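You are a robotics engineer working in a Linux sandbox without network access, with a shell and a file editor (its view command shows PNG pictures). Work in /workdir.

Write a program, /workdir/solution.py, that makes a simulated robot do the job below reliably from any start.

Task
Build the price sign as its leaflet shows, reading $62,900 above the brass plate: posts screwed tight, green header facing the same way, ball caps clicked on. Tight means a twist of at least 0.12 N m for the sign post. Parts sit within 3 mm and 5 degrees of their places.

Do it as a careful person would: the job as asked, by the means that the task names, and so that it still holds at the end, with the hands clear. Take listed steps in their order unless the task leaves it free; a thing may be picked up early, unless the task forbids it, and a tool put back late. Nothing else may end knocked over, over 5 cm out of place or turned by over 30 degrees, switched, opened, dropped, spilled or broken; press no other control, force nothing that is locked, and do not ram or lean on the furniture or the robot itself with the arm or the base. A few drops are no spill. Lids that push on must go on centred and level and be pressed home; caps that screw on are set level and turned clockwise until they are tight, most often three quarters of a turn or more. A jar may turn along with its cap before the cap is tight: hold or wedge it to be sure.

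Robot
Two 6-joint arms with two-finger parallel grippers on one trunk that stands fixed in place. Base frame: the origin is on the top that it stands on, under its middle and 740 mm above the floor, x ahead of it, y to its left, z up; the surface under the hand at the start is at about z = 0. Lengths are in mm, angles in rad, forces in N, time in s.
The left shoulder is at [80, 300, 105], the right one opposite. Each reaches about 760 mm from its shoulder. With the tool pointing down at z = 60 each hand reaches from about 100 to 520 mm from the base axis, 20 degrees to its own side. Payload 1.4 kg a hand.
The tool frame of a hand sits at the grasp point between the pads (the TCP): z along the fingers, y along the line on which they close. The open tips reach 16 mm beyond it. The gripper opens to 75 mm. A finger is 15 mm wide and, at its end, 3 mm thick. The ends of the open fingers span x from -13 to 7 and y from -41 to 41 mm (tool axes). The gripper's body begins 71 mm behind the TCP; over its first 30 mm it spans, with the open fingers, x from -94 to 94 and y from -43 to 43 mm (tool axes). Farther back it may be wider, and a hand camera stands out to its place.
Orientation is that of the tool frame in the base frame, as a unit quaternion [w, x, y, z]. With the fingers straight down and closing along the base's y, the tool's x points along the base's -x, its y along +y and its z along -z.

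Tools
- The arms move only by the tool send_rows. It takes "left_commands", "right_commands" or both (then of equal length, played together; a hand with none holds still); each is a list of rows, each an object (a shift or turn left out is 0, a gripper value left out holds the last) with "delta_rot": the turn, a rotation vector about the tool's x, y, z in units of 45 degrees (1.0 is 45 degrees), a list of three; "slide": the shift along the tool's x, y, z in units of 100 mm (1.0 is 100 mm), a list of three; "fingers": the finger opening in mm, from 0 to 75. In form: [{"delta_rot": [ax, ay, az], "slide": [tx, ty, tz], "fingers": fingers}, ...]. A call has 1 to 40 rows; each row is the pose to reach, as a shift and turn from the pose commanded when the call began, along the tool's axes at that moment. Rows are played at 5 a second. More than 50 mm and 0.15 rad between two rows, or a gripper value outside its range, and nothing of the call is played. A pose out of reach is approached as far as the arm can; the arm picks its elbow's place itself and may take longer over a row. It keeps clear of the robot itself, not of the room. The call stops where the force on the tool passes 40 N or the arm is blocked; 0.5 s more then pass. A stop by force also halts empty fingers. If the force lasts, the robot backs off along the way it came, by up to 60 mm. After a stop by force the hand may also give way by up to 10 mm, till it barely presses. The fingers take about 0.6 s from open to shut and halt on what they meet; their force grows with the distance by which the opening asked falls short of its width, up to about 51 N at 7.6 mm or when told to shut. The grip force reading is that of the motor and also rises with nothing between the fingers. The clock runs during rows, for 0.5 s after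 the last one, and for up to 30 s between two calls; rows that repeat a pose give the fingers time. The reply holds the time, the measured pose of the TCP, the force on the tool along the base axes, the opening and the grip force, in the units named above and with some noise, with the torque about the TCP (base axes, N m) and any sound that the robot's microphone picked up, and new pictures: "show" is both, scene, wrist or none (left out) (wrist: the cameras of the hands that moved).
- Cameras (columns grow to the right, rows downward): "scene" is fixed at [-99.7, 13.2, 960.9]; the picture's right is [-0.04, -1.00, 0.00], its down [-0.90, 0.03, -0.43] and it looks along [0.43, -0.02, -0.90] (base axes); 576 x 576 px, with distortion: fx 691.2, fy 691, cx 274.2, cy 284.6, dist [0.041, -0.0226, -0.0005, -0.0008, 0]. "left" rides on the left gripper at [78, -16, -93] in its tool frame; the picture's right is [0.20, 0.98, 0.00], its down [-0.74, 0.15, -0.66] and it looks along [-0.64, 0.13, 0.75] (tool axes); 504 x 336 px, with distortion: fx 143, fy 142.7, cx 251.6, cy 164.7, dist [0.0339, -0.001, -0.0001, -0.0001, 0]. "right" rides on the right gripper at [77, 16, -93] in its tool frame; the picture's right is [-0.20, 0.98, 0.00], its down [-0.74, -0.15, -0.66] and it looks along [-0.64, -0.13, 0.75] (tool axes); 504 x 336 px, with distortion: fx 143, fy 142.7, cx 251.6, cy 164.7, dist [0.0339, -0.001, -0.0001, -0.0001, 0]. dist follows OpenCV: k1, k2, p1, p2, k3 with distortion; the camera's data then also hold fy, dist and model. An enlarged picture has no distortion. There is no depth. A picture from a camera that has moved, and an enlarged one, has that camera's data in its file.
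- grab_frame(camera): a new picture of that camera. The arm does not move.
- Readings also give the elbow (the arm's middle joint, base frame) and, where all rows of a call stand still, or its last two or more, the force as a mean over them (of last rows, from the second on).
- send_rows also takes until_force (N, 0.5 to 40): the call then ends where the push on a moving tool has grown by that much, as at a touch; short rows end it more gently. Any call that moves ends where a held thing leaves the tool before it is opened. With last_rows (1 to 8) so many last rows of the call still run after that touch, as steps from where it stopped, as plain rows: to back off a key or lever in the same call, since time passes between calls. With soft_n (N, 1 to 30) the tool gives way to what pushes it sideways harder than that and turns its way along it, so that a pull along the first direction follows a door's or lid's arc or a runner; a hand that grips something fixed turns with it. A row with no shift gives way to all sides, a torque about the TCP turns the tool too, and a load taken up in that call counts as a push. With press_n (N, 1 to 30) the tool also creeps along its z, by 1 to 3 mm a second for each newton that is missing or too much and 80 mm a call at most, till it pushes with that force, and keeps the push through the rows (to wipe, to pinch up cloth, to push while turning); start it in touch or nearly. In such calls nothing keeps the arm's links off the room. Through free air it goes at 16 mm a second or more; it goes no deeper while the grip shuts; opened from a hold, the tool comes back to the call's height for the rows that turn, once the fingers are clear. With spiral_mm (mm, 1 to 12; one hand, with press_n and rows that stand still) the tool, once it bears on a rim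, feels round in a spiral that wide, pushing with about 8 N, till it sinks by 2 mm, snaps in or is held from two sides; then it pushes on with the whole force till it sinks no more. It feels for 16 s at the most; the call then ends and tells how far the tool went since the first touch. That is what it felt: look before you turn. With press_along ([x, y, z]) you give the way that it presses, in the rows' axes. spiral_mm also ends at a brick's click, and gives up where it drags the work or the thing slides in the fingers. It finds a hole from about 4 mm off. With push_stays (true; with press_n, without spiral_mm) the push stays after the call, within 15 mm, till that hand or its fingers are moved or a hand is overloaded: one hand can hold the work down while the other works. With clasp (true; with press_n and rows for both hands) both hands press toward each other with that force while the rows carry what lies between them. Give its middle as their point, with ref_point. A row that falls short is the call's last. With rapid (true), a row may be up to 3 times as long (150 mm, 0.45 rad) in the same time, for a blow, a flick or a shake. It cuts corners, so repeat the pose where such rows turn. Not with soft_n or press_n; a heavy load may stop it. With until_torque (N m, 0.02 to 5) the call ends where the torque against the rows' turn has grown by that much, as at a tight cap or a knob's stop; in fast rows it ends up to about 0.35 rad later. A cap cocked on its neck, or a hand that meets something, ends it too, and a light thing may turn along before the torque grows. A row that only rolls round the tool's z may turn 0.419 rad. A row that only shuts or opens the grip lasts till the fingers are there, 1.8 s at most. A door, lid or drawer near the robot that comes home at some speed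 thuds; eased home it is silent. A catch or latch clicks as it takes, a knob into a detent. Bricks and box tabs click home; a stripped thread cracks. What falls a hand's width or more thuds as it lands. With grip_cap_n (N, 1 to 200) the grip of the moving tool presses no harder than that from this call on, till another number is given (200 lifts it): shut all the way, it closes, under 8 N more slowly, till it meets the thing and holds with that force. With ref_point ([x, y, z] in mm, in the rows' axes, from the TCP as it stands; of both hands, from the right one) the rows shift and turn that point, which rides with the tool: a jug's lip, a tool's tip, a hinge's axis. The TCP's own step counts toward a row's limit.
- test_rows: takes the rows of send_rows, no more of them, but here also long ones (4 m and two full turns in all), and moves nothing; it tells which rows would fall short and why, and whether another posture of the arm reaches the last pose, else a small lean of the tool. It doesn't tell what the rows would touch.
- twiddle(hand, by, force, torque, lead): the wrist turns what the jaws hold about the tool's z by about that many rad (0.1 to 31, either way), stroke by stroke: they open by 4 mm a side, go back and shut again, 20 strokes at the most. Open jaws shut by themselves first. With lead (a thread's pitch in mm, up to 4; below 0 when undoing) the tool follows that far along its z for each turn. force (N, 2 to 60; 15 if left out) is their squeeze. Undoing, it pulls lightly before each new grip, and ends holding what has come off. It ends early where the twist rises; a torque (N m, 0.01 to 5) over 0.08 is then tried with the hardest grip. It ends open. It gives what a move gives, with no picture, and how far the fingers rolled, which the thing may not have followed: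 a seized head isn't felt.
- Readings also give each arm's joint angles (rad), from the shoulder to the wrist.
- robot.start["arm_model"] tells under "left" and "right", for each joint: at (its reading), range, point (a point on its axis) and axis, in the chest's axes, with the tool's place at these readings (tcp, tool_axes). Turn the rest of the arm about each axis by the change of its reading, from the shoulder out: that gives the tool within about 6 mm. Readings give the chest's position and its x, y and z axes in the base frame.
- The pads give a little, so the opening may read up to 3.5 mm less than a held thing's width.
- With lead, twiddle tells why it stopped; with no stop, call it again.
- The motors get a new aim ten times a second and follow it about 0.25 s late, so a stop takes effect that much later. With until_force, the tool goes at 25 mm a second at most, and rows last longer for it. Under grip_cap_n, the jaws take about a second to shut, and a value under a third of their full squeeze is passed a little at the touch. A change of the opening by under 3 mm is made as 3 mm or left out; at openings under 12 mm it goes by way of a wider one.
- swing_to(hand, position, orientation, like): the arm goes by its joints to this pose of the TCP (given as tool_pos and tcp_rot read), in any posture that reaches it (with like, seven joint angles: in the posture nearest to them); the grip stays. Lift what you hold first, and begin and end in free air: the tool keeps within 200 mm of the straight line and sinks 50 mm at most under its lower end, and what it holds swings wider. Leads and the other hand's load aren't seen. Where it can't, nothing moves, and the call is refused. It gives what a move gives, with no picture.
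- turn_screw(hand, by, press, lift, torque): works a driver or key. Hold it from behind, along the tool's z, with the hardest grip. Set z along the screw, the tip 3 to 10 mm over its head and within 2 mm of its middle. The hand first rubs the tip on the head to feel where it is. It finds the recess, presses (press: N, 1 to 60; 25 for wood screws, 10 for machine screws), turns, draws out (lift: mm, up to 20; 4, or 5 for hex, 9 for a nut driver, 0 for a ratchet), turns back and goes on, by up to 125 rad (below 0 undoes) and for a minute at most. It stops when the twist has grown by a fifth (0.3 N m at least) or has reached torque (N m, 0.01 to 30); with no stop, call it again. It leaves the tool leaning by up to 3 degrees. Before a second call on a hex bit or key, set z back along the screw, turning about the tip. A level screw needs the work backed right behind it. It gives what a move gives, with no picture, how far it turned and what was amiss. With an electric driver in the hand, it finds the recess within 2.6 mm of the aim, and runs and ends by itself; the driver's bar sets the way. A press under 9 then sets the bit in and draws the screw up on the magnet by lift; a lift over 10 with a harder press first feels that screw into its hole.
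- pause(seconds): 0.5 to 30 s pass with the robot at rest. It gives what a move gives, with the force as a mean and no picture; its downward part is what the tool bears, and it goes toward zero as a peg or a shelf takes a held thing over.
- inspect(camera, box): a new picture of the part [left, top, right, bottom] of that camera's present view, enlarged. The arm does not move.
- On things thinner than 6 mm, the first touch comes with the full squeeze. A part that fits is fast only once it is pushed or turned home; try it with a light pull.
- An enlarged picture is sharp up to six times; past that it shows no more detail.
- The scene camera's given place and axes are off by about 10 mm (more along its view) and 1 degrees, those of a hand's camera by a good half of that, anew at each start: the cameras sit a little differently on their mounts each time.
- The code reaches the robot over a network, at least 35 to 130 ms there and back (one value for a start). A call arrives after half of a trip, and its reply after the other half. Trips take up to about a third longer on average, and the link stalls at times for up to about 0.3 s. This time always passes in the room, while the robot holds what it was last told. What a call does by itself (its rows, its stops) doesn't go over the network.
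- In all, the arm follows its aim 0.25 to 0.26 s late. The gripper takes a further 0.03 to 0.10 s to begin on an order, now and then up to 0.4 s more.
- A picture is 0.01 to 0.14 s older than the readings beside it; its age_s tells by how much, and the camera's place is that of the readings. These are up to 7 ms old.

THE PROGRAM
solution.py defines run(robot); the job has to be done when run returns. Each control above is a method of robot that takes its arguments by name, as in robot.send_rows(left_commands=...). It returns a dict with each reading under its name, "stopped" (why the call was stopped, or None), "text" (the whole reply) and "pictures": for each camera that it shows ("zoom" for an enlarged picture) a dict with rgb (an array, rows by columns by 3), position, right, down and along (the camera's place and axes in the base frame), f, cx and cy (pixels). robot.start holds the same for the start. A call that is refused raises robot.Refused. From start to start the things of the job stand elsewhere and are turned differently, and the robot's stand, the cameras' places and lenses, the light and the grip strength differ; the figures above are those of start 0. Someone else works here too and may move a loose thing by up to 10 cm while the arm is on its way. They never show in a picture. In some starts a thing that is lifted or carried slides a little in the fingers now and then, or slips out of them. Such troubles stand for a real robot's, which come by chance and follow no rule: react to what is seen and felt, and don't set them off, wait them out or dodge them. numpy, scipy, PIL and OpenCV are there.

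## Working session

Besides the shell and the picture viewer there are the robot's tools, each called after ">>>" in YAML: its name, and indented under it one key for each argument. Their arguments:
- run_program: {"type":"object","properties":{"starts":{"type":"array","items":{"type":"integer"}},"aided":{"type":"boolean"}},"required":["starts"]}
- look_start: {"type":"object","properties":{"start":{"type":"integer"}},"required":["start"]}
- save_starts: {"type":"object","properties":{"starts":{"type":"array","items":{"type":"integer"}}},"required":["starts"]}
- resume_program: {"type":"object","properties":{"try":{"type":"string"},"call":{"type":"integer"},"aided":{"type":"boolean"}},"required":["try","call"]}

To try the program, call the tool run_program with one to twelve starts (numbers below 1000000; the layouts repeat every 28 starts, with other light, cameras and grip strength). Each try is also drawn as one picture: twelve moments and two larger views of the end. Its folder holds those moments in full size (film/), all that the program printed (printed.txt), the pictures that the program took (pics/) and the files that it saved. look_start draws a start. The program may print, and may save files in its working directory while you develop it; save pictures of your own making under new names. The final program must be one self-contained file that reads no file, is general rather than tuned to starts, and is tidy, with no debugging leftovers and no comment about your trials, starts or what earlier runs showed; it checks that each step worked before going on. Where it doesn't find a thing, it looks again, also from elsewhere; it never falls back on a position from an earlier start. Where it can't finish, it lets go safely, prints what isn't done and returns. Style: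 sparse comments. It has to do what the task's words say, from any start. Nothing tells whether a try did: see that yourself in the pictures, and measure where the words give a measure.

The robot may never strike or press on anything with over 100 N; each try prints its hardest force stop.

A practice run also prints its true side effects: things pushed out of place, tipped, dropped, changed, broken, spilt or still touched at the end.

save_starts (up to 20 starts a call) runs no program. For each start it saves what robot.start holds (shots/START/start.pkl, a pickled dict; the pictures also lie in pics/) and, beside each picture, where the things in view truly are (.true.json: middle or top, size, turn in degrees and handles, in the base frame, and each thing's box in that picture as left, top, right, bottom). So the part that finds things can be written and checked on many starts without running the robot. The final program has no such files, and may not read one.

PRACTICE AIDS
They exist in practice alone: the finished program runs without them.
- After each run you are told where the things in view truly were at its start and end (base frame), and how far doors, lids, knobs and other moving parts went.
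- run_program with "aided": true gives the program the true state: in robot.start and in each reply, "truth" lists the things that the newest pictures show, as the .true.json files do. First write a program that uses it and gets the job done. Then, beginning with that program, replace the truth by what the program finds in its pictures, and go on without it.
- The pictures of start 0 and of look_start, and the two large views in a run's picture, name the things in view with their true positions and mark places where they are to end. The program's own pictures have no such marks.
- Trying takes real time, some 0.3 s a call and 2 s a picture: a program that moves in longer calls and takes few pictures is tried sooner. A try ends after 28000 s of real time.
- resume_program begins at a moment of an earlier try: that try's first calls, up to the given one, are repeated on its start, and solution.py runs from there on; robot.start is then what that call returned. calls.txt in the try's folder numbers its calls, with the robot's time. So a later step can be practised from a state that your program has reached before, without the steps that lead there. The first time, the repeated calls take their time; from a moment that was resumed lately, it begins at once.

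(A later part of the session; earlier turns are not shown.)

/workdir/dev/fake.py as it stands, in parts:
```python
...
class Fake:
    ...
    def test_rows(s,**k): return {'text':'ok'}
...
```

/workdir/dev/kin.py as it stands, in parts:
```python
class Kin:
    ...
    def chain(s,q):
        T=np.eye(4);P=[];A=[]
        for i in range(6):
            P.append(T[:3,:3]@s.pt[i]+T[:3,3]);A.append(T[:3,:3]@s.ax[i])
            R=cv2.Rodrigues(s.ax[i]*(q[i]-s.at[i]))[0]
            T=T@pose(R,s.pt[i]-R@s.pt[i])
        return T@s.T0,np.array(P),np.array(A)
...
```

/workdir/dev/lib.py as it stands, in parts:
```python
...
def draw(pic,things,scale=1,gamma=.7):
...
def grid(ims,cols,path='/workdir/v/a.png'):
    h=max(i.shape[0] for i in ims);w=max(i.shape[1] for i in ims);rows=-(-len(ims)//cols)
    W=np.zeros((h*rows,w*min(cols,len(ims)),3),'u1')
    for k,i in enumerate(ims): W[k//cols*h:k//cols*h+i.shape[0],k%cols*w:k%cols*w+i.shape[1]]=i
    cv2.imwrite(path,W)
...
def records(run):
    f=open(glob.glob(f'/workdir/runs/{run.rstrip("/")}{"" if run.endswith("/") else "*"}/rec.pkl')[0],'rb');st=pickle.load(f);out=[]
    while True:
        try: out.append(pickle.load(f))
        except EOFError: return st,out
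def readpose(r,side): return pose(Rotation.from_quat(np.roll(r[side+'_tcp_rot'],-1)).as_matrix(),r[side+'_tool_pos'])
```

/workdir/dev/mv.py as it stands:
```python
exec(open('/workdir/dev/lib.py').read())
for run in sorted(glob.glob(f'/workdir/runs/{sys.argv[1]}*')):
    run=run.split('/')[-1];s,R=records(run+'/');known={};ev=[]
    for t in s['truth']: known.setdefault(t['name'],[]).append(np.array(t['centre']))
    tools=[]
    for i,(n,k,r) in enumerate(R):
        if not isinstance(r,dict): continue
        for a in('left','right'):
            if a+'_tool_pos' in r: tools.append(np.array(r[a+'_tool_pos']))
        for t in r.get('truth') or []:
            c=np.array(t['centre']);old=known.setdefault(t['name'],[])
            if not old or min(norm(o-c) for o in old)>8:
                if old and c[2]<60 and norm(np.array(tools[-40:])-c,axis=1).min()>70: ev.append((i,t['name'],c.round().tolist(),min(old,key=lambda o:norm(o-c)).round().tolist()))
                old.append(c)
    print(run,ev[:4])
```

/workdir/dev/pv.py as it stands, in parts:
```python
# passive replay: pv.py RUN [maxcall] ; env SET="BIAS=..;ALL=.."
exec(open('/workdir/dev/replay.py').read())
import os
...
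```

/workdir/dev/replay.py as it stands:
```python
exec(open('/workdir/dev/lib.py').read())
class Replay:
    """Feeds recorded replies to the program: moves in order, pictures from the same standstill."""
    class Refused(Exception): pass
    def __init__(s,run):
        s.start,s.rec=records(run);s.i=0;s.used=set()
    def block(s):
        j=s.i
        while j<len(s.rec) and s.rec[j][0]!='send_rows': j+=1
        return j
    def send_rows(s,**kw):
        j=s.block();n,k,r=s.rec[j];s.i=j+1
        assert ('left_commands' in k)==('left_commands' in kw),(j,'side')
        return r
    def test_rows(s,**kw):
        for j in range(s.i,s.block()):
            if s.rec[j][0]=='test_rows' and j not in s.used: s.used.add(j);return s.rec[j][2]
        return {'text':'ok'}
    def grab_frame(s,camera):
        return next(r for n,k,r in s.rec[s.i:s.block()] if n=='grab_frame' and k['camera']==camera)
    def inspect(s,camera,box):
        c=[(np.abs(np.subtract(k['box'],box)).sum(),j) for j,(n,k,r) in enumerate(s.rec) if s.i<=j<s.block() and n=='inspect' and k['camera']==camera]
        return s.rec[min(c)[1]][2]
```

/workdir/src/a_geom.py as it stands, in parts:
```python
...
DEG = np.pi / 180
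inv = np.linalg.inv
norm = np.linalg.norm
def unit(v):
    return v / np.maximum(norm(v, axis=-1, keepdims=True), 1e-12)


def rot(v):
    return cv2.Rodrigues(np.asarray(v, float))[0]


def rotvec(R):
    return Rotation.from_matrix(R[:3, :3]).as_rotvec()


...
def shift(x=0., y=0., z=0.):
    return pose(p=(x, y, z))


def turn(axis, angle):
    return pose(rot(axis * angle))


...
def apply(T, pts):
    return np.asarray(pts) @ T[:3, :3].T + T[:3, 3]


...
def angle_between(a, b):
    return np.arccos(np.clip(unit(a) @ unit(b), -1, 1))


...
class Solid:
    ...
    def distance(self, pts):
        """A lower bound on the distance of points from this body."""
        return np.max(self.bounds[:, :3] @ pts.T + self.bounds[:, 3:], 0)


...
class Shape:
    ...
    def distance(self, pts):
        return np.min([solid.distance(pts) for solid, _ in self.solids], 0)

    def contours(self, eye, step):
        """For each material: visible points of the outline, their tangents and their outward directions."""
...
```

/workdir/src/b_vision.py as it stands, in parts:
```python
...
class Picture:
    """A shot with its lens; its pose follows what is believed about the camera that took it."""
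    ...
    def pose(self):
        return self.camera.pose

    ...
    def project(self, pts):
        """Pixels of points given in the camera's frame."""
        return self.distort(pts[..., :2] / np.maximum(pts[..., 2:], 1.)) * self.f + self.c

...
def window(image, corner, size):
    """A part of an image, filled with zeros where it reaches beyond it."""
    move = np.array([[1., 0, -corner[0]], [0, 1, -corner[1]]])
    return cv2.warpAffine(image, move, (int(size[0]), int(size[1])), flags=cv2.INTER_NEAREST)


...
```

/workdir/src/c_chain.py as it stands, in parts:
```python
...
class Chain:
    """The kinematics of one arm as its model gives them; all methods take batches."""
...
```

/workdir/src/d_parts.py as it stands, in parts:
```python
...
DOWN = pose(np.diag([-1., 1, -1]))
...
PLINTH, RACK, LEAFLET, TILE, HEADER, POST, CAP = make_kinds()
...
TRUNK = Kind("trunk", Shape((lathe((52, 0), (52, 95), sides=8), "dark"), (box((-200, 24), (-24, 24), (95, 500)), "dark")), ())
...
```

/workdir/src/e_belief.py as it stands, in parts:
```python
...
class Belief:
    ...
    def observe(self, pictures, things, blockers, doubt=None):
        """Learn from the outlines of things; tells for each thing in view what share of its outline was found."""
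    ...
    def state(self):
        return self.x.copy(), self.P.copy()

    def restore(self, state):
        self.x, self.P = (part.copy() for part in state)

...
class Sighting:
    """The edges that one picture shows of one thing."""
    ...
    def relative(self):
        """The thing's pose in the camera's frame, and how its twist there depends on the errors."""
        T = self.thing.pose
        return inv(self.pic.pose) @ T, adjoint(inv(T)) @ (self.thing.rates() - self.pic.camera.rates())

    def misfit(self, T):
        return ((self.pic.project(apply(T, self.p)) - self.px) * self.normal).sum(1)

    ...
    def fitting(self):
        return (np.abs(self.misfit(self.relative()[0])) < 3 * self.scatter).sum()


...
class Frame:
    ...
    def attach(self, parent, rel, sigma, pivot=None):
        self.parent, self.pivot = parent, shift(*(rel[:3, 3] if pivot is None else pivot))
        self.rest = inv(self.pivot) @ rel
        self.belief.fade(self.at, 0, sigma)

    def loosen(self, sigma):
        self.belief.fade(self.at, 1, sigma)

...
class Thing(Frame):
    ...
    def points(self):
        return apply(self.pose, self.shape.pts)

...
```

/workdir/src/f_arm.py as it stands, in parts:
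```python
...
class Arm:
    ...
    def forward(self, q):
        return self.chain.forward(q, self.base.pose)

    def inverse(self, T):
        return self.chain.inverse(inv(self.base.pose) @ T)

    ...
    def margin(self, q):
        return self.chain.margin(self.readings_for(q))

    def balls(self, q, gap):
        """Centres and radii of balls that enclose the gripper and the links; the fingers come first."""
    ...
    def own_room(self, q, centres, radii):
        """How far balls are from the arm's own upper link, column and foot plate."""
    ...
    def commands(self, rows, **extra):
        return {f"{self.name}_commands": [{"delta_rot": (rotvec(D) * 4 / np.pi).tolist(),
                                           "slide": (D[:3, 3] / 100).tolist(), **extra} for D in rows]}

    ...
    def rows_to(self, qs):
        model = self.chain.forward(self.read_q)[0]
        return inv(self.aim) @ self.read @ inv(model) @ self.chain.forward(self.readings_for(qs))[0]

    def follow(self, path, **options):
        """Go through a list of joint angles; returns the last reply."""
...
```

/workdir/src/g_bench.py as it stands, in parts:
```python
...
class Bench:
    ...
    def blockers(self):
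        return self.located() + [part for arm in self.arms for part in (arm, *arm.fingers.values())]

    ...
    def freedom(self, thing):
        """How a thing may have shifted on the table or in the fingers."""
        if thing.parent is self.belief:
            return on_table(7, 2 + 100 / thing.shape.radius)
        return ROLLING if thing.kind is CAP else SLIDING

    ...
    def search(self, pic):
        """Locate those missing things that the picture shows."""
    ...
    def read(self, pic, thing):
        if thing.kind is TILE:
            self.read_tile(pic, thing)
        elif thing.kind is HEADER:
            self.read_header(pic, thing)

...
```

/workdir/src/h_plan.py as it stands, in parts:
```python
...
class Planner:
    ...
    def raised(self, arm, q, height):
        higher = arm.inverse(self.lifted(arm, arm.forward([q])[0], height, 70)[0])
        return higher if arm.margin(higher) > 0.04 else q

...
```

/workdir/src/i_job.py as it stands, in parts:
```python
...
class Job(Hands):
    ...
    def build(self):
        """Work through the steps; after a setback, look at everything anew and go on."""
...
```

```bash
cd /workdir && cat build.py && cat > dev/q6.py <<'E'


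def run(robot):
    job = Job(robot); b = job.bench; rng = np.random.default_rng(1); out = []
    for arm in b.arms:
        arm.follow([arm.q, job.planner.raised(arm, arm.q, 45), job.planner.raised(arm, arm.q, 130), arm.rest], fingers=47)
    for arm in b.arms:
        other = b.other(arm); n = 0
        while n < 450:
            zone = n % 9
            c = arm.chain.points[0] if zone < 5 else other.chain.points[0] if zone < 8 else np.zeros(3)
            r, a = rng.uniform(40, 230), rng.uniform(-1.9, 1.9)
            p = c * [1, 1, 0] + [r * np.cos(a), r * np.sin(a), rng.choice([rng.uniform(15, 70), rng.uniform(15, 200)])]
            T = shift(*p) @ turn(Z, rng.uniform(0, 6.3)) @ DOWN @ turn(Y, rng.uniform(-1.3, 1.3))
            q = arm.chain.inverse(T)
            if not arm.chain.margin(q) > 0.05:
                continue
            centres, radii = arm.balls(q[None], 47)
            if (centres[0, :, 2] - radii).min() < 0:
                continue
            room = job.planner.room(arm, q[None], 47)[0]
            if not -70 < room < 10:
                continue
            via = arm.chain.inverse(shift(*(unit((p - c) * [1, 1, 0]) * 90 + [0, 0, 40])) @ T)
            if not arm.chain.margin(via) > 0.03:
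                via = arm.chain.inverse(shift(*(unit((p - c) * [1, 1, 0]) * 90)) @ T)
                if not arm.chain.margin(via) > 0.03:
                    continue
            qs = np.r_[np.linspace(arm.q, via, 21)[1:], np.linspace(via, q, 21)[1:]]
            try:
                text = robot.test_rows(**arm.commands(arm.rows_to(qs)))["text"]
            except robot.Refused as e:
                text = "refused " + str(e)
            out.append((arm.name, qs, text, other.q, arm.gap)); n += 1
    pickle.dump(out, open("self.pkl", "wb"))
E
python3 build.py dev/q6.py
cat > dev/k1.py <<'E'
# joint stiffness from consecutive calls
exec(open('/workdir/dev/lib.py').read())
import os
A=[]
for run in sorted(glob.glob('/workdir/runs/021*')):
    s,R=records(os.path.basename(run)+'/');ch={a:Chain(s,a) for a in('left','right')};prev={};B=[]
    cmd={a:readpose(s,a) for a in ch}
    for n,k,r in R:
        if n!='send_rows' or not isinstance(r,dict): continue
        a='left' if 'left_commands' in k else 'right';row=k[a+'_commands'][-1]
        D=pose(rot(np.array(row['delta_rot'])*np.pi/4),np.array(row['slide'])*100);T=readpose(r,a)
        q=np.array(r[a+'_joint angles'])[Chain.JOINTS];_,p,ax=ch[a].forward(q)
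        J=np.r_[np.cross(ax,T[:3,3]-p).T,ax.T]
        tau=J.T@np.r_[np.array(r[a+'_wrist_force'])/1000,r[a+'_moment']]
        if a in prev and not r['stopped'] and 'out of reach' not in r['text'] and norm(D[:3,3])<25 and norm(rotvec(D))<.1:
            T0,tau0=prev[a];want=T0@D
            d=np.r_[T[:3,3]-want[:3,3],rotvec(T@inv(want))]
            if norm(tau-tau0)>1.2: B.append(np.r_[np.linalg.solve(J,d),tau-tau0])
        prev[a]=(T,tau)
    B=np.array(B);A.append(B)
    print(run[-3:],len(B),np.array([(B[:,j]@B[:,6+j])/(B[:,6+j]@B[:,6+j]) for j in range(6)])*1000)
B=np.vstack(A)
for j in range(6):
    c=(B[:,j]@B[:,6+j])/(B[:,6+j]@B[:,6+j]);print(j,'k',1/c,'corr',np.corrcoef(B[:,j],B[:,6+j])[0,1],'tau sd',B[:,6+j].std(),'res',(B[:,j]-c*B[:,6+j]).std())
E
python3 dev/k1.py
```

```text
import sys,glob,re
src=''.join(open(f).read() for f in sorted(glob.glob('/workdir/src/[a-z]_*.py')))
if len(sys.argv)>1 and sys.argv[1]=='final':
    src=''.join(l for l in src.splitlines(True) if not l.rstrip().endswith('#dbg'))
else:
    src+=open('/workdir/dev/dbg.py').read()
    for f in sys.argv[1:]: src+='\n\n'+open(f).read()
compile(src,'s','exec');open('/workdir/solution.py','w').write(src);print(len(src.splitlines()),'lines')
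2164 lines
101 63 [-1.12  0.89  1.26 -1.2  13.25 -0.99]
104 230 [-0.57  1.52  2.01 -1.4   8.09 13.02]
108 18 [  1.97   1.08   0.52  -2.05 -11.78  13.05]
t84 90 [ 2.14  2.04  1.74 -0.81 24.63  4.78]
t85 30 [-0.97 -0.55  0.46 -1.64  0.52  5.69]
t86 87 [-1.69  2.    1.31 -0.27  9.6   9.08]
t87 81 [ 0.54  1.64  0.51 -0.22 10.13  4.2 ]
t96 87 [-2.82  1.34  1.08  0.55 15.65 12.39]
0 k 1061.4487229342365 corr 0.16948195432312335 tau sd 0.6013166380094072 res 0.0032406616569798873
1 k 589.649730110694 corr 0.5755553278946092 tau sd 1.8316419274746119 res 0.004325191378203187
2 k 660.0629678725462 corr 0.4175095952435688 tau sd 1.9598067480845869 res 0.006539878374803924
3 k -1384.8331407553324 corr -0.05868086160234591 tau sd 0.8307806467312683 res 0.01027122101584521
4 k 74.549080362248 corr 0.43436427363328173 tau sd 0.19971578028273798 res 0.005551932894146967
5 k 123.30482602104861 corr 0.18901426492247816 tau sd 0.12395449688976697 res 0.005192185321593464
```

>>> run_program:
  starts: [12]

```text
start 12: the program ran to its end; ended at 71 s after 902 calls; force stops 0; side effects: none; picture: runs/022_start12/film.png
truly, at the start (base frame, mm): sign plinth middle [203.0, -14.0, 19.0], turned 110.0 degrees; zero tile middle [397.0, 190.0, 38.0], turned -88.0 degrees; nine tile middle [399.0, 138.0, 38.0], turned -88.0 degrees; dollar tile middle [402.0, 34.0, 38.0], turned -88.0 degrees; two tile middle [403.0, -18.0, 38.0], turned -88.0 degrees; zero tile middle [404.0, -70.0, 38.0], turned -88.0 degrees; six tile middle [407.0, -174.0, 38.0], turned -88.0 degrees; sign header middle [470.0, 71.0, 40.0], turned -89.0 degrees; sign post middle [341.0, 165.0, 47.0], turned -58.0 degrees; sign post middle [445.0, -243.0, 47.0], turned -94.0 degrees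; ball cap middle [119.0, 217.0, 12.0], turned -78.0 degrees; ball cap middle [258.0, -319.0, 12.0], turned 160.0 degrees; light bulb middle [420.0, 462.0, 38.0], turned -90.0 degrees; three tile middle [406.0, -122.0, 38.0], turned -88.0 degrees; five tile middle [400.0, 86.0, 38.0], turned -88.0 degrees; light bulb middle [420.0, 510.0, 38.0], turned -90.0 degrees
truly, at the end (base frame, mm): sign plinth middle [203.0, -14.0, 19.0], turned 110.0 degrees; zero tile middle [397.0, 190.0, 38.0], turned -88.0 degrees; nine tile middle [399.0, 138.0, 38.0], turned -88.0 degrees; dollar tile middle [402.0, 34.0, 38.0], turned -88.0 degrees; two tile middle [403.0, -18.0, 38.0], turned -88.0 degrees; zero tile middle [404.0, -70.0, 38.0], turned -88.0 degrees; six tile middle [407.0, -174.0, 38.0], turned -88.0 degrees; sign header middle [470.0, 71.0, 40.0], turned -89.0 degrees; sign post middle [341.0, 165.0, 47.0], turned -58.0 degrees; sign post middle [445.0, -243.0, 47.0], turned -94.0 degrees; ball cap middle [119.0, 217.0, 12.0], turned -78.0 degrees; ball cap middle [258.0, -319.0, 12.0], turned 160.0 degrees; reflector middle [285.0, 485.0, 20.0], turned -90.0 degrees; lamp pan middle [305.0, 710.0, 15.0], turned -90.0 degrees; light bulb middle [420.0, 558.0, 38.0], turned -90.0 degrees; light bulb middle [420.0, 510.0, 38.0], turned -90.0 degrees
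```

```bash
cd /workdir && cat > dev/k1.py <<'E'
exec(open('/workdir/dev/lib.py').read())
import os
B=[]
for run in sorted(glob.glob('/workdir/runs/02[01]*')+glob.glob('/workdir/runs/018*')):
    s,R=records(os.path.basename(run)+'/');ch={a:Chain(s,a) for a in('left','right')};prev={}
    for i,(n,k,r) in enumerate(R):
        if n!='send_rows' or not isinstance(r,dict): continue
        a='left' if 'left_commands' in k else 'right';row=k[a+'_commands'][-1]
        D=pose(rot(np.array(row['delta_rot'])*np.pi/4),np.array(row['slide'])*100);T=readpose(r,a)
        q=np.array(r[a+'_joint angles'])[Chain.JOINTS];_,p,ax=ch[a].forward(q)
        J=np.r_[np.cross(ax,T[:3,3]-p).T,ax.T];F=np.array(r[a+'_wrist_force'])
        tau=J.T@np.r_[F/1000,r[a+'_moment']]
        if a in prev and not r['stopped'] and 'out of reach' not in r['text'] and norm(D[:3,3])<45 and norm(rotvec(D))<.1:
            T0,tau0,F0=prev[a];want=T0@D
            d=np.r_[T[:3,3]-want[:3,3],rotvec(T@inv(want))]
            if abs(F[2]-F0[2])>9:
                B.append(np.r_[np.linalg.solve(J,d),tau-tau0])
                if k.get('until_force',0)>20: print(run[-3:],i+1,d[:3],F-F0,B[-1][:6]*1000,B[-1][6:])
        prev[a]=(T,tau,F)
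B=np.vstack(B);print(len(B))
for j in range(6):
    c=(B[:,j]@B[:,6+j])/(B[:,6+j]@B[:,6+j]);print(j,'k',round(1/c),'corr',np.corrcoef(B[:,j],B[:,6+j])[0,1].round(2),'tau sd',B[:,6+j].std().round(2),'res',(B[:,j]-c*B[:,6+j]).std().round(4))
E
python3 dev/k1.py
python3 - <<'E'
exec(open('/workdir/dev/lib.py').read())
out=pickle.load(open('/workdir/runs/022_start12/self.pkl','rb'))
print(Counter(re.sub(r'[0-9.]+','',re.sub(r'row [0-9, ]+\(','(',o[2]))[:150].replace('left','').replace('right','') for o in out).most_common(12))
E
```

```text
t48 806 [-8.32 -1.66 20.45] [ 0.2  7.4 14.3] [   2.55  -50.72   49.84 -296.6  -109.76  225.66] [-0.42 -1.55 -4.01 -0.63 -1.56  0.17]
t62 534 [ 1.96 -4.03 24.26] [-6.2 15.  13. ] [  -5.59   -1.2    -6.58 -101.01  -21.81   13.17] [-0.92 -4.48 -1.22 -1.88 -0.5   0.27]
t67 583 [ 9.45  3.96 25.83] [ -4.4 -12.7  12.9] [ -4.22  -4.85 -16.78 -74.03  12.78   4.82] [-1.81 -4.22 -3.49 -1.64  0.6   0.01]
t76 697 [22.08  2.47 27.42] [-5.1 -1.4 22.7] [  -5.29    3.    -15.2  -122.19  112.43  -34.07] [ 0.22 -3.54 -7.49 -1.69  1.46 -0.23]
t84 584 [18.57  2.76 23.3 ] [-5.4 -0.7 23.2] [ -0.94  -3.78 -15.14 -96.04  95.07 -44.07] [ 0.4  -2.87 -7.35 -1.47  1.5  -0.3 ]
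t84 593 [18.81  5.1  21.63] [-5.1 -2.3 19.8] [  -2.15   -6.81   -8.78 -103.36   74.17  -20.39] [ 0.06 -2.45 -6.6  -1.5   1.   -0.18]
t84 638 [-3.46  0.68 24.39] [ 4.8 13.6 22.9] [ -9.78 -33.05 -11.59   0.71 -52.4   14.32] [ -4.32 -11.86  -6.41  -0.8   -0.28   0.09]
t84 650 [-2.55  1.   20.18] [ 0.  17.7 19.3] [ -9.99 -19.48 -27.4   22.35 -47.32   9.62] [ -2.5  -10.63  -4.38   0.4   -0.85   0.4 ]
t84 682 [-4.25  0.45 24.05] [ 3.  12.7 22.2] [ -6.65 -30.61 -17.58   8.59 -46.18  15.03] [ -3.34 -11.67  -6.35  -0.93  -0.54   0.16]
t84 694 [-0.96  0.86 21.63] [ 3.6 11.9 21.8] [-10.92 -24.33 -22.49  14.24 -41.45   9.08] [ -3.6  -11.46  -6.41  -1.05  -0.33   0.12]
t84 726 [-2.19  1.27 24.15] [ 0.  16.7 21.1] [ -8.91 -33.29 -15.37   9.1  -39.51  14.44] [ -2.36 -11.42  -5.15   0.02  -0.88   0.36]
t84 770 [-2.    0.85 21.89] [ 1.9 16.  21.4] [ -9.9  -27.49 -16.81   8.55 -43.04  13.64] [ -3.31 -11.58  -5.58  -0.33  -0.57   0.23]
t84 782 [-5.5   0.18 23.49] [ 3.1 16.2 21.3] [ -6.88 -29.16 -15.99   5.5  -55.19  16.25] [ -3.93 -11.6   -5.68  -0.45  -0.43   0.14]
t84 816 [-3.09  0.6  24.48] [ 3.1 13.9 22.1] [ -9.1  -31.61 -15.83   4.8  -47.36  16.86] [ -3.67 -11.81  -6.26  -0.87  -0.44   0.19]
t84 828 [-4.29  0.3  24.08] [ 2.  12.3 20.4] [-10.84 -30.66 -12.08  -0.98 -61.83  15.14] [ -2.77 -10.84  -5.75  -0.78  -0.63   0.19]
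t96 775 [12.83  4.43 28.5 ] [-4.4 -2.5 10.6] [ -10.8     9.82  -10.15 -117.2     2.89   -1.43] [ 0.07 -2.42 -4.46 -1.7  -0.08  0.06]
t96 784 [ 7.22  3.64 27.8 ] [-5.4 -6.1 11. ] [  8.33   8.83 -18.02 -91.75  16.39   0.31] [-0.47 -2.38 -4.72 -1.63  0.27 -0.03]
t96 838 [ 8.22  3.91 26.29] [-2.8 -6.7 16. ] [  -9.31    0.62   -7.51 -152.1    41.51  -46.17] [-0.73 -2.75 -5.29 -1.41  1.52 -0.42]
t96 849 [ 4.01 -0.56 24.86] [-7.9 -3.9 16.3] [  -3.27   -5.51  -14.69 -135.83   45.15  -42.44] [ 0.38 -2.42 -5.3  -1.63  0.65 -0.22]
273
0 k 399 corr 0.55 tau sd 1.0 res 0.0039
1 k 612 corr 0.73 tau sd 4.42 res 0.0067
2 k 387 corr 0.82 tau sd 4.21 res 0.0076
3 k 298 corr 0.07 tau sd 0.89 res 0.0336
4 k 20 corr 0.86 tau sd 0.36 res 0.0108
5 k 32 corr 0.28 tau sd 0.14 res 0.0153
[('every row is in reach', 334), (" hand would fall short: (row : the arm would meet the robot's body; short by  mm and  rad; no clear posture reaches the last pose from here)", 139), (" hand would fall short: (row : the arm would meet the robot's body; short by  mm and  rad; no clear posture reaches the last pose from here; it do", 71), (' hand would fall short: (row : joint  at its end ( is at the shoulder); short by  mm and  rad; no clear posture reaches the last pose from here)', 69), (" hand would fall short: (row : the arm would meet the robot's body; short by  mm and  rad; no clear posture reaches the last pose from here; it d", 63), (' hand would fall short: (row : joint  at its end ( is at the shoulder); short by  mm and  rad; another posture of the arm reaches the last pose)', 58), (" hand would fall short: (row : the arm would meet the robot's body; short by  mm and  rad; another posture of the arm reaches the last pose)", 36), (' hand would fall short: (row : the arm would meet the other arm; short by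  mm and  rad; no clear posture reaches the last pose from here)', 33), (' hand would fall short: (row : joint  at its end ( is at the shoulder); short by  mm and  rad; no clear posture reaches the last pose from here; i', 29), (' hand would fall short: (row : joint  at its end ( is at the shoulder); short by  mm and  rad; no clear posture reaches the last pose from here; ', 22), (' hand would fall short: (row : the arm would meet the other arm; short by  mm and  rad; no clear posture reaches the last pose from here; it does', 17), (' hand would fall short: (row : the arm would meet the other arm; short by  mm and  rad; no clear posture reaches the last pose from here; it does ', 15)]
```

```bash
cd /workdir && python3 - <<'E'
exec(open('/workdir/dev/lib.py').read())
import os
for run in sorted(glob.glob('/workdir/runs/0[12]*')):
    if not os.path.exists(run+'/rec.pkl'): continue
    s,R=records(os.path.basename(run)+'/')
    for i,(n,k,r) in enumerate(R):
        if n=='send_rows' and isinstance(r,dict) and (r.get('heard') and ('snap' in str(r['heard']) or 'pop' in str(r['heard']))):
            a='left' if 'left_commands' in k else 'right';T=readpose(r,a);m=re.search(r'row (\d+)',r['stopped'] or '')
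            print(run[14:],i+1,r['heard'],len(k[a+'_commands']),k.get('until_force'),m and m[1],'tilt',round(angle_between(T[:3,2],-Z)/DEG),np.round(r[a+'_wrist_force']))
E
cat > dev/s1.py <<'E'
exec(open('/workdir/dev/fake.py').read().split("if __name__")[0])
out=pickle.load(open('/workdir/runs/022_start12/self.pkl','rb'))
J=Job(Fake(12));b=J.bench;A={a.name:a for a in b.arms}
hit=[];free=[]
for name,qs,text,oq,gap in out:
    m=re.search(r"\(row (\d+): ([^;]*); short by ([0-9.]+) mm and ([0-9.]+)",text)
    n=int(m[1])-1 if m else 40
    free+=[(name,q) for q in qs[max(8,n-6):n]]
    if m and 'meet' in m[2] and float(m[4])<0.6 and n>0: hit.append((name,qs[n],qs[n-1],m[2][19:],float(m[3])))
print(len(hit),len(free),Counter(h[3] for h in hit))
if __name__=='__main__':
    for what in("the robot's body","the other arm"):
        v=[]
        for name,q,q0,w,sh in hit:
            if w!=what: continue
            arm=A[name];o=b.other(arm);c,r=arm.balls(q[None],47)
            own=arm.own_room(q[None],c[:,r<45],r[r<45])[0]
            ob,os_=o.balls(o.rest,47);col=o.chain.points[0]*[(1,1,1),(1,1,.3)];ob,os_=np.r_[ob[os_>8],col],np.r_[os_[os_>8],50,50]
            oth=(cdist(c[0],ob)-os_-r[:,None]).min();tr=(TRUNK.shape.distance(c[0])-r).min()
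            v.append((own,oth,tr))
        v=np.array(v);print(what,np.bincount(v.argmin(1)));
        for j in range(3):
            if (v.argmin(1)==j).any(): print('  ',j,np.percentile(v[v.argmin(1)==j,j],[0,10,25,50,75,90,100]).round())
E
python3 dev/s1.py
```

```text
015_start7 194 snap 5 None 5 tilt 62 [-1.  8.  3.]
016_start10 568 snap 5 None 5 tilt 80 [-3.  5.  3.]
016_start10 594 snap 5 None 5 tilt 89 [-1.  1.  3.]
018_start29 889 snap 15 31 9 tilt 33 [-4. -4.  8.]
018_start33 470 snap 16 31 11 tilt 17 [-4.  1. 14.]
018_start33 554 snap 12 26 9 tilt 56 [-1. -5.  0.]
018_start44 494 snap 13 26 8 tilt 48 [-2.  3.  1.]
018_start48 822 snap 15 31 14 tilt 32 [ 1. -7. 11.]
020_start62 550 snap 16 31 13 tilt 20 [-2. -3. 13.]
020_start62 602 snap 12 26 5 tilt 52 [-1. -0.  3.]
020_start67 596 snap 15 31 13 tilt 18 [-2. -3. 13.]
020_start67 648 snap 11 26 11 tilt 56 [-2. -8.  1.]
020_start68 690 snap 12 26 10 tilt 52 [-2. -4. -0.]
020_start76 639 snap 15 31 15 tilt 33 [-0. -6. 12.]
021_start104 1148 snap 15 31 13 tilt 33 [ 0. -7.  9.]
021_start84 530 snap 15 31 14 tilt 35 [-2. -8. 12.]
021_start84 584 snap 11 26 None tilt 57 [-6. -1. 22.]
021_start86 586 snap 16 31 11 tilt 18 [ 0.  2. 18.]
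021_start86 745 snap 16 31 10 tilt 16 [-2. -2. 14.]
021_start87 666 snap 12 26 9 tilt 67 [ 0. -5.  2.]
021_start87 674 pop 8 6 8 tilt 71 [-0. -2. -0.]
021_start96 862 snap 16 31 9 tilt 18 [-0. -0. 18.]
352 5376 Counter({"the robot's body": 287, 'the other arm': 65})
the robot's body [175  20  92]
   0 [-22. -15. -10.  -4.   8.  20.  33.]
   1 [-12.  -9.  -6.   6.  13.  20.  24.]
   2 [-71. -56. -44. -31. -18.  -6.  28.]
the other arm [ 0 41 24]
   1 [-42. -31. -22.  -9.  -1.   4.  13.]
   2 [-53. -45. -31. -16.   0.  10.  17.]
```

```bash
cd /workdir && cp -r src src_v21 && python3 dev/mv.py 021 | cut -c1-200 | head; cat > dev/h1.py <<'E'
# replay run with the v21 code; at each check of a held thing save what is needed to redo it offline
import sys,pickle,io
src=open('/workdir/dev/replay.py').read().replace("open('/workdir/dev/lib.py').read()","open('/workdir/dev/lib.py').read().replace('/workdir/src/','/workdir/src_v21/')")
exec(src)
run=sys.argv[1];R=Replay(run+'/');J=Job(R);b=J.bench;old=b.check;cases=[]
def check(pics,things,landmarks=()):
    held=[t for t in things if t.parent in b.arms]
    if held:
        arm=held[0].parent;tr=R.rec[R.i-1][2].get('truth')
        fr=[(t.name,(None if t.parent is None else 'w' if t.parent is b.belief else t.parent.name),t.pivot,t.rest,t.grasp) for t in b.things]
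        pic=pics[0]
        cases.append(dict(call=R.i,state=b.belief.state(),frames=fr,arms=[(a.read,a.read_q,a.load,a.gap,a.angles) for a in b.arms],
            pic={k:(v.astype(np.float16) if k=='rgb' else v) for k,v in pic.__dict__.items() if k!='camera'},cam=pic.camera.name,
            things=[b.things.index(t) for t in things],marks=[b.things.index(t) for t in landmarks],truth=tr))
    return old(pics,things,landmarks)
b.check=check
try: J.build()
except (Exception,StopIteration) as e: print('end',repr(e)[:80])
print(run,R.i,len(R.rec),len(cases));pickle.dump((R.start,cases),open(f'/workdir/v/cases_{run}.pkl','wb'))
E
(for s in 101 104 85 108; do python3 dev/h1.py 021_start$s; done > v/h1a.txt 2>&1 &) ; timeout 560 sh -c 'for s in 87 86 84 96; do python3 dev/h1.py 021_start$s; done' 2>&1 | grep -v Setback; grep -v Setback v/h1a.txt
```

```text
021_start101 [(1, 'light bulb', [420.0, 558.0, 38.0], [420.0, 510.0, 38.0])]
021_start104 [(3, 'light bulb', [420.0, 458.0, 38.0], [420.0, 410.0, 38.0]), (813, 'sign post', [215.0, 206.0, 47.0], [325.0, 207.0, 55.0]), (1038, 'two tile', [172.0, -39.0, 46.0], [168.0, -33.0, 51.
021_start108 [(3, 'light bulb', [420.0, 458.0, 38.0], [420.0, 410.0, 38.0]), (188, 'nine tile', [288.0, -312.0, 12.0], [296.0, -311.0, 17.0])]
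021_start84 [(3, 'light bulb', [420.0, 558.0, 38.0], [420.0, 510.0, 38.0]), (583, 'zero tile', [210.0, -178.0, 49.0], [202.0, -180.0, 45.0]), (583, 'zero tile', [200.0, -132.0, 49.0], [193.0, -133.0, 
021_start85 [(3, 'light bulb', [420.0, 558.0, 38.0], [420.0, 510.0, 38.0])]
021_start86 [(3, 'light bulb', [420.0, 558.0, 38.0], [420.0, 510.0, 38.0]), (342, 'six tile', [257.0, 86.0, 45.0], [249.0, 88.0, 45.0]), (404, 'sign plinth', [248.0, 16.0, 19.0], [239.0, 18.0, 19.0]),
021_start87 [(3, 'light bulb', [420.0, 458.0, 38.0], [420.0, 410.0, 38.0]), (615, 'ball cap', [315.0, -225.0, 12.0], [286.0, -283.0, 15.0]), (667, 'sign plinth', [165.0, 7.0, 20.0], [172.0, 11.0, 19.0
021_start96 [(3, 'light bulb', [420.0, 558.0, 38.0], [420.0, 510.0, 38.0]), (623, 'light bulb', [436.0, 491.0, 29.0], [420.0, 510.0, 38.0]), (693, 'ball cap', [179.0, -269.0, 12.0], [258.0, -319.0, 12
021_start87 774 782 83
021_start86 750 751 78
end TypeError("string indices must be integers, not 'str'")
021_start101 540 623 55
021_start104 1281 1291 124
```

```bash
cd /workdir && cat > dev/h2.py <<'E'
exec(open('/workdir/dev/lib.py').read())
class Stub:
    def __init__(s,start): s.start=start
def cases(run):
    start,C=pickle.load(open(f'/workdir/v/cases_{run}.pkl','rb'));J=Job(Stub(start));b=J.bench
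    par={'w':b.belief,None:None,'plinth':b.plinth,'rack':b.rack,'left':b.arms[0],'right':b.arms[1]}
    for c in C:
        b.belief.restore(c['state'])
        for t,(n,p,pv,rest,g) in zip(b.things,c['frames']): t.parent,t.pivot,t.rest,t.grasp=par[p],pv,rest,g
        for a,v in zip(b.arms,c['arms']):
            a.read,a.read_q,a.load,a.gap,a.angles=v;a.cache=None;a.held=next((t for t in b.things if t.parent is a),None)
            for s,f in a.fingers.items(): f.attach(a,shift(y=s*a.gap/2),0)
        pic=Picture.__new__(Picture);pic.__dict__.update(c['pic']);pic.rgb=pic.rgb.astype(np.float32)
        pic.camera={'scene':b.scene,'left':b.arms[0].camera,'right':b.arms[1].camera}[c['cam']]
        yield J,c,pic,[b.things[k] for k in c['things']],[b.things[k] for k in c['marks']]
def counts(b,pic,t):
    s=Sighting(pic,t,[(x,x.pose) for x in b.blockers()],0.03,None,b.belief.P);return s.fitting(),s.sought
if __name__=='__main__':
  for run in sys.argv[1:]:
    for J,c,pic,things,marks in cases('021_start'+run):
        b=J.bench;t=next(t for t in things if t.parent in b.arms);s0=b.belief.state();rel0=t.rel
        sh=b.observe([pic],[*things,*marks]).get(t,1)
        mv=norm(apply(t.rel,t.shape.pts)-apply(rel0,t.shape.pts),axis=1).max()
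        if sh<.65 or mv>2.5:
            n0=counts(b,pic,t);s1=b.belief.state();res=[]
            for reach in (0.01,.7,1,1.5,2):
                b.belief.restore(s1);t.loosen(b.freedom(t));b.belief.x[t.at]+=reach*b.freedom(t)*b.dice.normal(size=6)
                b.belief.observe([pic],[t],b.blockers());n=counts(b,pic,t);res.append((n[0]-.4*(n[1]-n[0]),n,round(norm(apply(t.rel,t.shape.pts)-apply(rel0,t.shape.pts),axis=1).max())))
            best=max(res)
            print(run,c['call'],t.name,'f%d'%pic.f[0],'share %.2f moved %.1f'%(sh,mv),'%d/%d'%n0,'-> %d/%d'%best[1],best[2],'mm')
E
sleep 100; cat v/h1a.txt | grep -v Setback; (python3 dev/h2.py 101 87 86 > v/o1.txt &); python3 dev/h2.py 104 85 108 > v/o2.txt; sleep 20; awk 'NR%2==0' v/o1.txt | head -50;  awk 'NR%2==0' v/o2.txt | head -40
```

```text
end TypeError("string indices must be integers, not 'str'")
021_start101 540 623 55
021_start104 1281 1291 124
021_start85 377 378 35
021_start108 332 334 25
101 90 tile f329 share 0.41 moved 0.4 32/82 -> 51/80 4 mm
101 94 tile f390 share 0.64 moved 0.3 62/97 -> 62/97 1 mm
101 243 post f425 share 0.60 moved 0.1 70/116 -> 102/117 3 mm
101 478 header f160 share 0.33 moved 0.0 15/65 -> 40/68 22 mm
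101 482 header f175 share 0.61 moved 4.2 42/69 -> 50/77 51 mm
101 507 header f159 share 0.67 moved 2.9 46/69 -> 47/69 7 mm
101 532 header f157 share 0.48 moved 12.2 34/71 -> 68/90 49 mm
101 536 header f148 share 0.58 moved 1.6 46/79 -> 53/85 49 mm
87 149 tile f425 share 0.60 moved 0.0 9/15 -> 9/15 0 mm
87 234 post f425 share 0.60 moved 0.0 70/117 -> 91/117 2 mm
87 668 cap f425 share 0.50 moved 0.9 30/62 -> 29/58 6 mm
87 672 cap f426 share 0.60 moved 0.1 41/68 -> 41/70 1 mm
87 703 cap f426 share 0.64 moved 0.9 47/71 -> 53/72 7 mm
86 152 tile f426 share 0.63 moved 0.1 57/91 -> 55/91 1 mm
86 241 tile f426 share 0.60 moved 0.1 9/15 -> 12/15 2 mm
86 627 cap f425 share 0.64 moved 0.1 32/50 -> 45/54 9 mm
104 91 tile f426 share 0.61 moved 0.0 51/83 -> 52/82 1 mm
104 117 tile f425 share 0.49 moved 0.3 37/75 -> 38/78 5 mm
104 144 tile f425 share 0.62 moved 0.1 47/76 -> 38/42 12 mm
104 248 tile f426 share 0.49 moved 0.3 41/83 -> 54/72 8 mm
104 381 tile f426 share 0.48 moved 0.1 40/84 -> 47/74 14 mm
104 406 tile f425 share 0.56 moved 0.2 41/73 -> 40/72 3 mm
104 410 tile f425 share 0.60 moved 0.3 44/73 -> 47/72 6 mm
104 435 tile f425 share 0.64 moved 0.2 47/73 -> 50/72 5 mm
104 460 tile f425 share 0.58 moved 0.9 43/72 -> 42/71 3 mm
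104 522 tile f426 share 0.58 moved 0.5 49/85 -> 49/84 1 mm
104 526 tile f425 share 0.59 moved 1.0 44/75 -> 47/74 3 mm
104 679 tile f426 share 0.60 moved 0.5 52/86 -> 59/74 7 mm
104 683 tile f426 share 0.49 moved 0.2 42/85 -> 44/86 3 mm
104 706 tile f143 share 0.38 moved 0.0 10/32 -> 23/32 4 mm
104 739 tile f426 share 0.63 moved 0.4 53/84 -> 53/84 1 mm
104 743 tile f426 share 0.61 moved 0.1 51/83 -> 51/83 1 mm
104 767 tile f405 share 0.91 moved 2.6 63/68 -> 64/69 3 mm
104 1076 header f143 share 0.33 moved 0.0 13/73 -> 36/71 14 mm
104 1079 header f148 share 0.50 moved 0.7 37/76 -> 54/92 35 mm
104 1089 header f148 share 0.50 moved 0.8 38/76 -> 38/78 5 mm
104 1173 cap f425 share 0.01 moved 0.0 1/77 -> 54/83 16 mm
85 145 tile f143 share 0.44 moved 0.3 15/34 -> 24/33 8 mm
108 161 tile f143 share 0.62 moved 0.3 21/34 -> 24/37 5 mm
```

```bash
cd /workdir && cat > dev/h3.py <<'E'
exec(open('/workdir/dev/h2.py').read().split("if __name__")[0])
want={}
for a in sys.argv[1:]:
    r,c=a.split(':');want.setdefault(r,[]).append(int(c))
ims=[]
for run,calls in want.items():
    for J,c,pic,things,marks in cases('021_start'+run):
        if c['call'] not in calls: continue
        calls.remove(c['call'])
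        b=J.bench;t=next(t for t in things if t.parent in b.arms);b.observe([pic],[*things,*marks])
        s=Sighting(pic,t,[(x,x.pose) for x in b.blockers()],0.03,None,b.belief.P);T=s.relative()[0]
        px=pic.project(apply(T,t.shape.pts));mid=np.clip((px.min(0)+px.max(0))/2,0,pic.size);k=2 if pic.f[0]>200 or t.kind is HEADER else 4
        if t.kind is HEADER: mid[1]=110
        im=draw(pic,[],k,.55)
        for m,p,_,o in t.shape.contours(inv(T)[:3,3],2.):
            for u in (pic.project(apply(T,p))+.5)*k: cv2.circle(im,tuple(int(v) for v in u),0,(255,255,0))
        for u,r,sc in zip(s.px,s.misfit(T),s.scatter): cv2.circle(im,tuple(int(v) for v in (u+.5)*k),1,(0,255,0) if abs(r)<3*sc else (0,0,255),-1)
        im=window(im,(mid*k-[170,240]).astype(int),(340,480));cv2.putText(im,f"{run}:{c['call']} {s.fitting()}/{s.sought}",(3,16),0,.5,(0,255,255),1);ims.append(im)
grid(ims,5)
E
python3 dev/h3.py 101:90 101:243 101:476 101:478 104:115 104:248 104:381 104:706 104:1076 87:668
```

```text
(no output)
```

View /workdir/v/a.png

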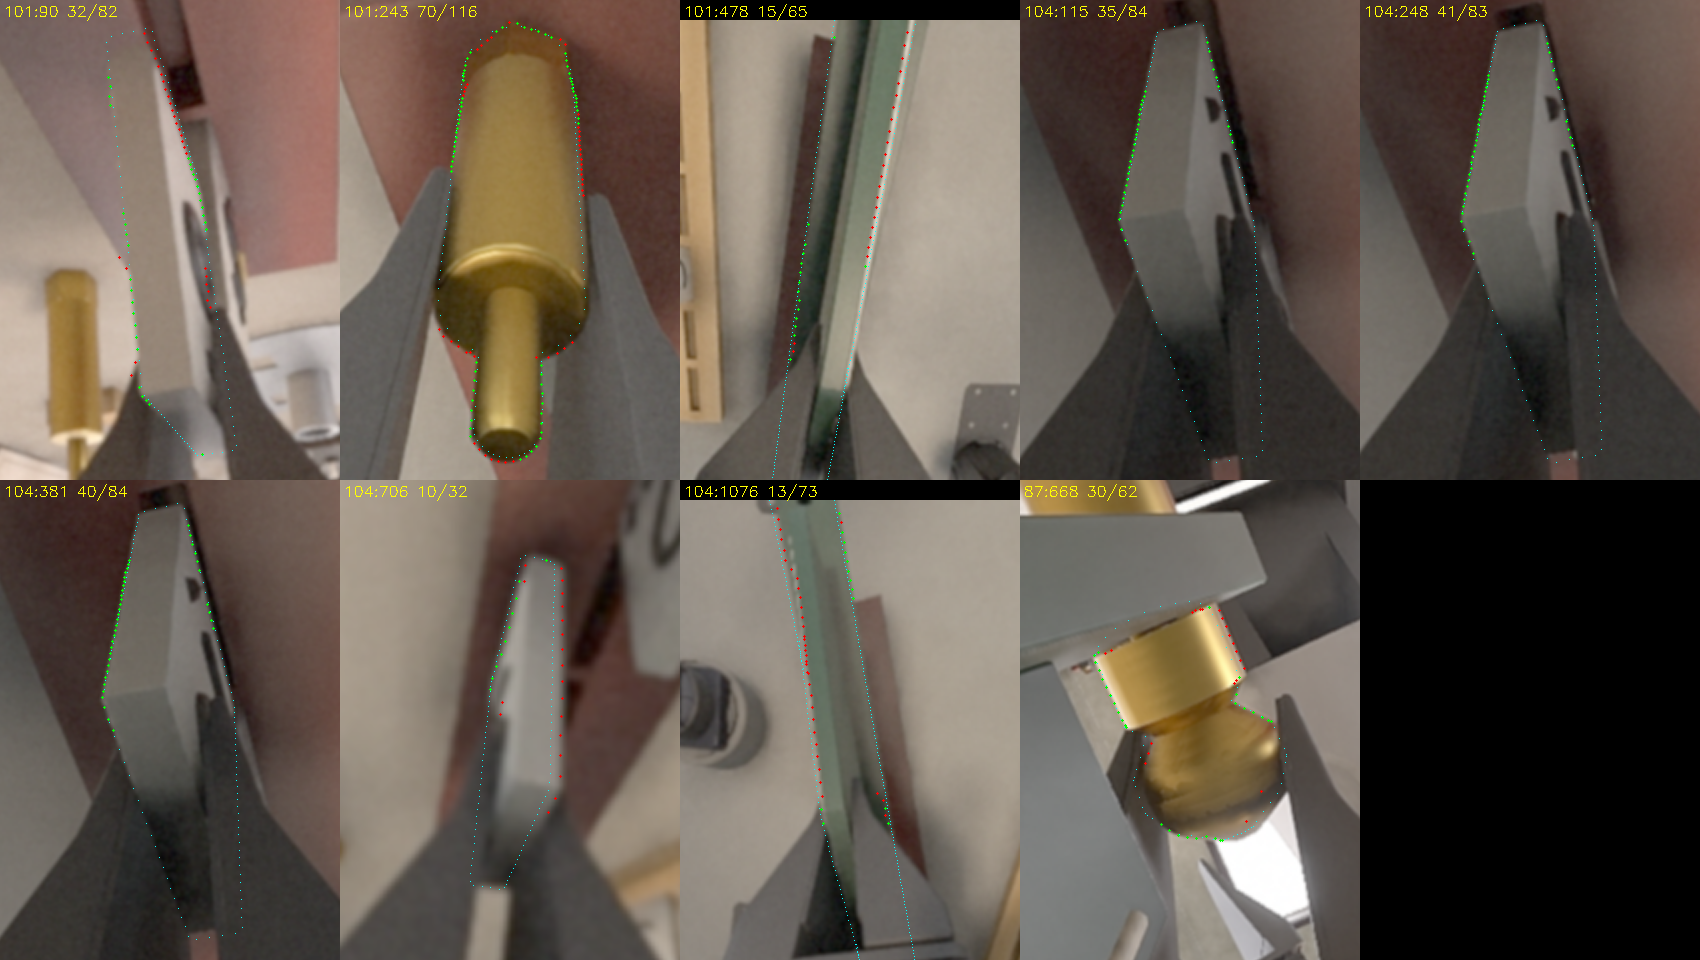

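```bash
cd /workdir && for r in runs/02[01]_*; do echo -n "$(basename $r): "; awk '/^PUT/{n=$2} /^  rel/{gsub(/[\[\]]/," "); printf "%s%.0f ", substr(n,1,1), $4}' $r/log.txt; echo; done; cat > dev/h4.py <<'E'
exec(open('/workdir/dev/h2.py').read().split("if __name__")[0])
for run in sys.argv[1:]:
    prev=None;out=[]
    for J,c,pic,things,marks in cases('021_start'+run):
        b=J.bench;t=next(t for t in things if t.parent in b.arms);key=(t,t.pivot.tobytes(),t.rest.tobytes())
        if key!=prev and prev: out.append(f"{prev[0].name[0]}{call}{x[:3].round().astype(int).tolist()}{round(x[4]/DEG)}".replace(' ',''))
        prev=key;x=b.belief.x[t.at].copy();call=c['call']
    print(run,*out)
E
python3 dev/h4.py 85 87 104 108 86 101
```

```text
020_start56: t0 t0 
020_start57: t3 t-1 t0 t3 t-1 t2 t0 t0 t3 t1 p3 p7 h2 h0 c2 
020_start59: t2 t1 t0 t2 t-0 t-0 p2 
020_start62: t1 t-1 t0 t2 t-0 t1 t-0 p3 p3 h0 h0 c0 c3 c-2 c1 
020_start67: t2 t0 t-0 t0 t-1 t-1 t-1 t1 t-0 p3 p4 h1 h0 c-0 c0 c-0 
020_start68: t1 t-0 t-0 t3 t-0 t-0 t-1 t-0 t-0 p4 p4 h-0 h1 c-1 c1 c1 
020_start76: t4 t3 t1 t0 t0 t2 p1 p3 p3 h1 h1 c2 c5 
020_start80: c1 t-1 t-1 t-0 t-1 t0 t-1 t1 t-0 t-1 p4 
021_start101: t-0 t2 t-0 t-1 t-0 t0 p5 p3 h1 
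021_start104: t1 t0 t4 t4 t4 t4 t1 t5 t-0 t2 p3 p4 p3 h-0 c4 
021_start108: t1 t-1 t-0 t-0 t-1 
021_start84: t0 t1 t1 t-0 t0 t3 p4 p3 h1 c2 c-2 
021_start85: t0 t-0 t-1 t0 t-0 t0 t0 
021_start86: c0 t1 t0 t0 t0 t1 t0 p3 p4 h-1 c4 c1 
021_start87: t1 t1 t0 t0 t0 t0 p4 p3 h-0 c-0 c-1 
021_start96: t0 t-0 t-1 t0 t-1 t-1 t3 t0 t-0 p5 p3 h-3 h-0 c7 c-0 
85 t74[0,0,0]-2 t100[-1,0,0]0 t128[0,0,0]0 t154[0,0,-1]0 t182[1,0,0]0 t210[0,0,-1]-1
87 t68[0,0,0]-1 t94[0,0,0]-1 t120[-1,0,0]-1 t149[0,0,0]-1 t178[-1,0,-1]-1 t206[0,0,0]-1 p234[0,0,-1]0 p337[0,0,-1]0 h436[0,0,0]0 c464[0,0,0]-3 c599[1,0,-1]-1 c613[0,0,0]0
104 t68[0,0,-1]-1 t94[1,0,0]0 t227[1,-1,-2]-6 t360[0,-1,0]-6 t503[0,0,-1]-6 t660[1,0,-1]-6 t686[1,0,0]0 t717[4,0,-6]-3 t746[0,0,0]0 t774[3,0,-3]-1 p798[1,0,-1]0 p866[0,0,-1]0 p973[0,0,0]0 h1089[-3,0,2]-1 c1132[1,0,-1]-1
108 t63[1,0,0]0 t88[0,0,0]0 t116[0,0,0]0 t144[0,0,0]0
86 c67[-1,0,-1]0 t100[0,0,0]-1 t129[0,0,0]-1 t155[0,0,0]-1 t184[0,0,-1]0 t213[-1,0,-1]-1 t241[0,0,-1]-1 p269[0,0,0]0 p383[0,0,0]0 h485[0,0,0]0 c546[0,0,-1]-2
101 t68[0,0,0]-1 t103[-1,0,-1]-2 t132[0,0,0]0 t158[0,0,0]0 t187[0,0,0]0 t215[-1,0,-1]0 p243[0,0,-1]0 p348[0,0,-1]0 h460[0,0,0]0
```

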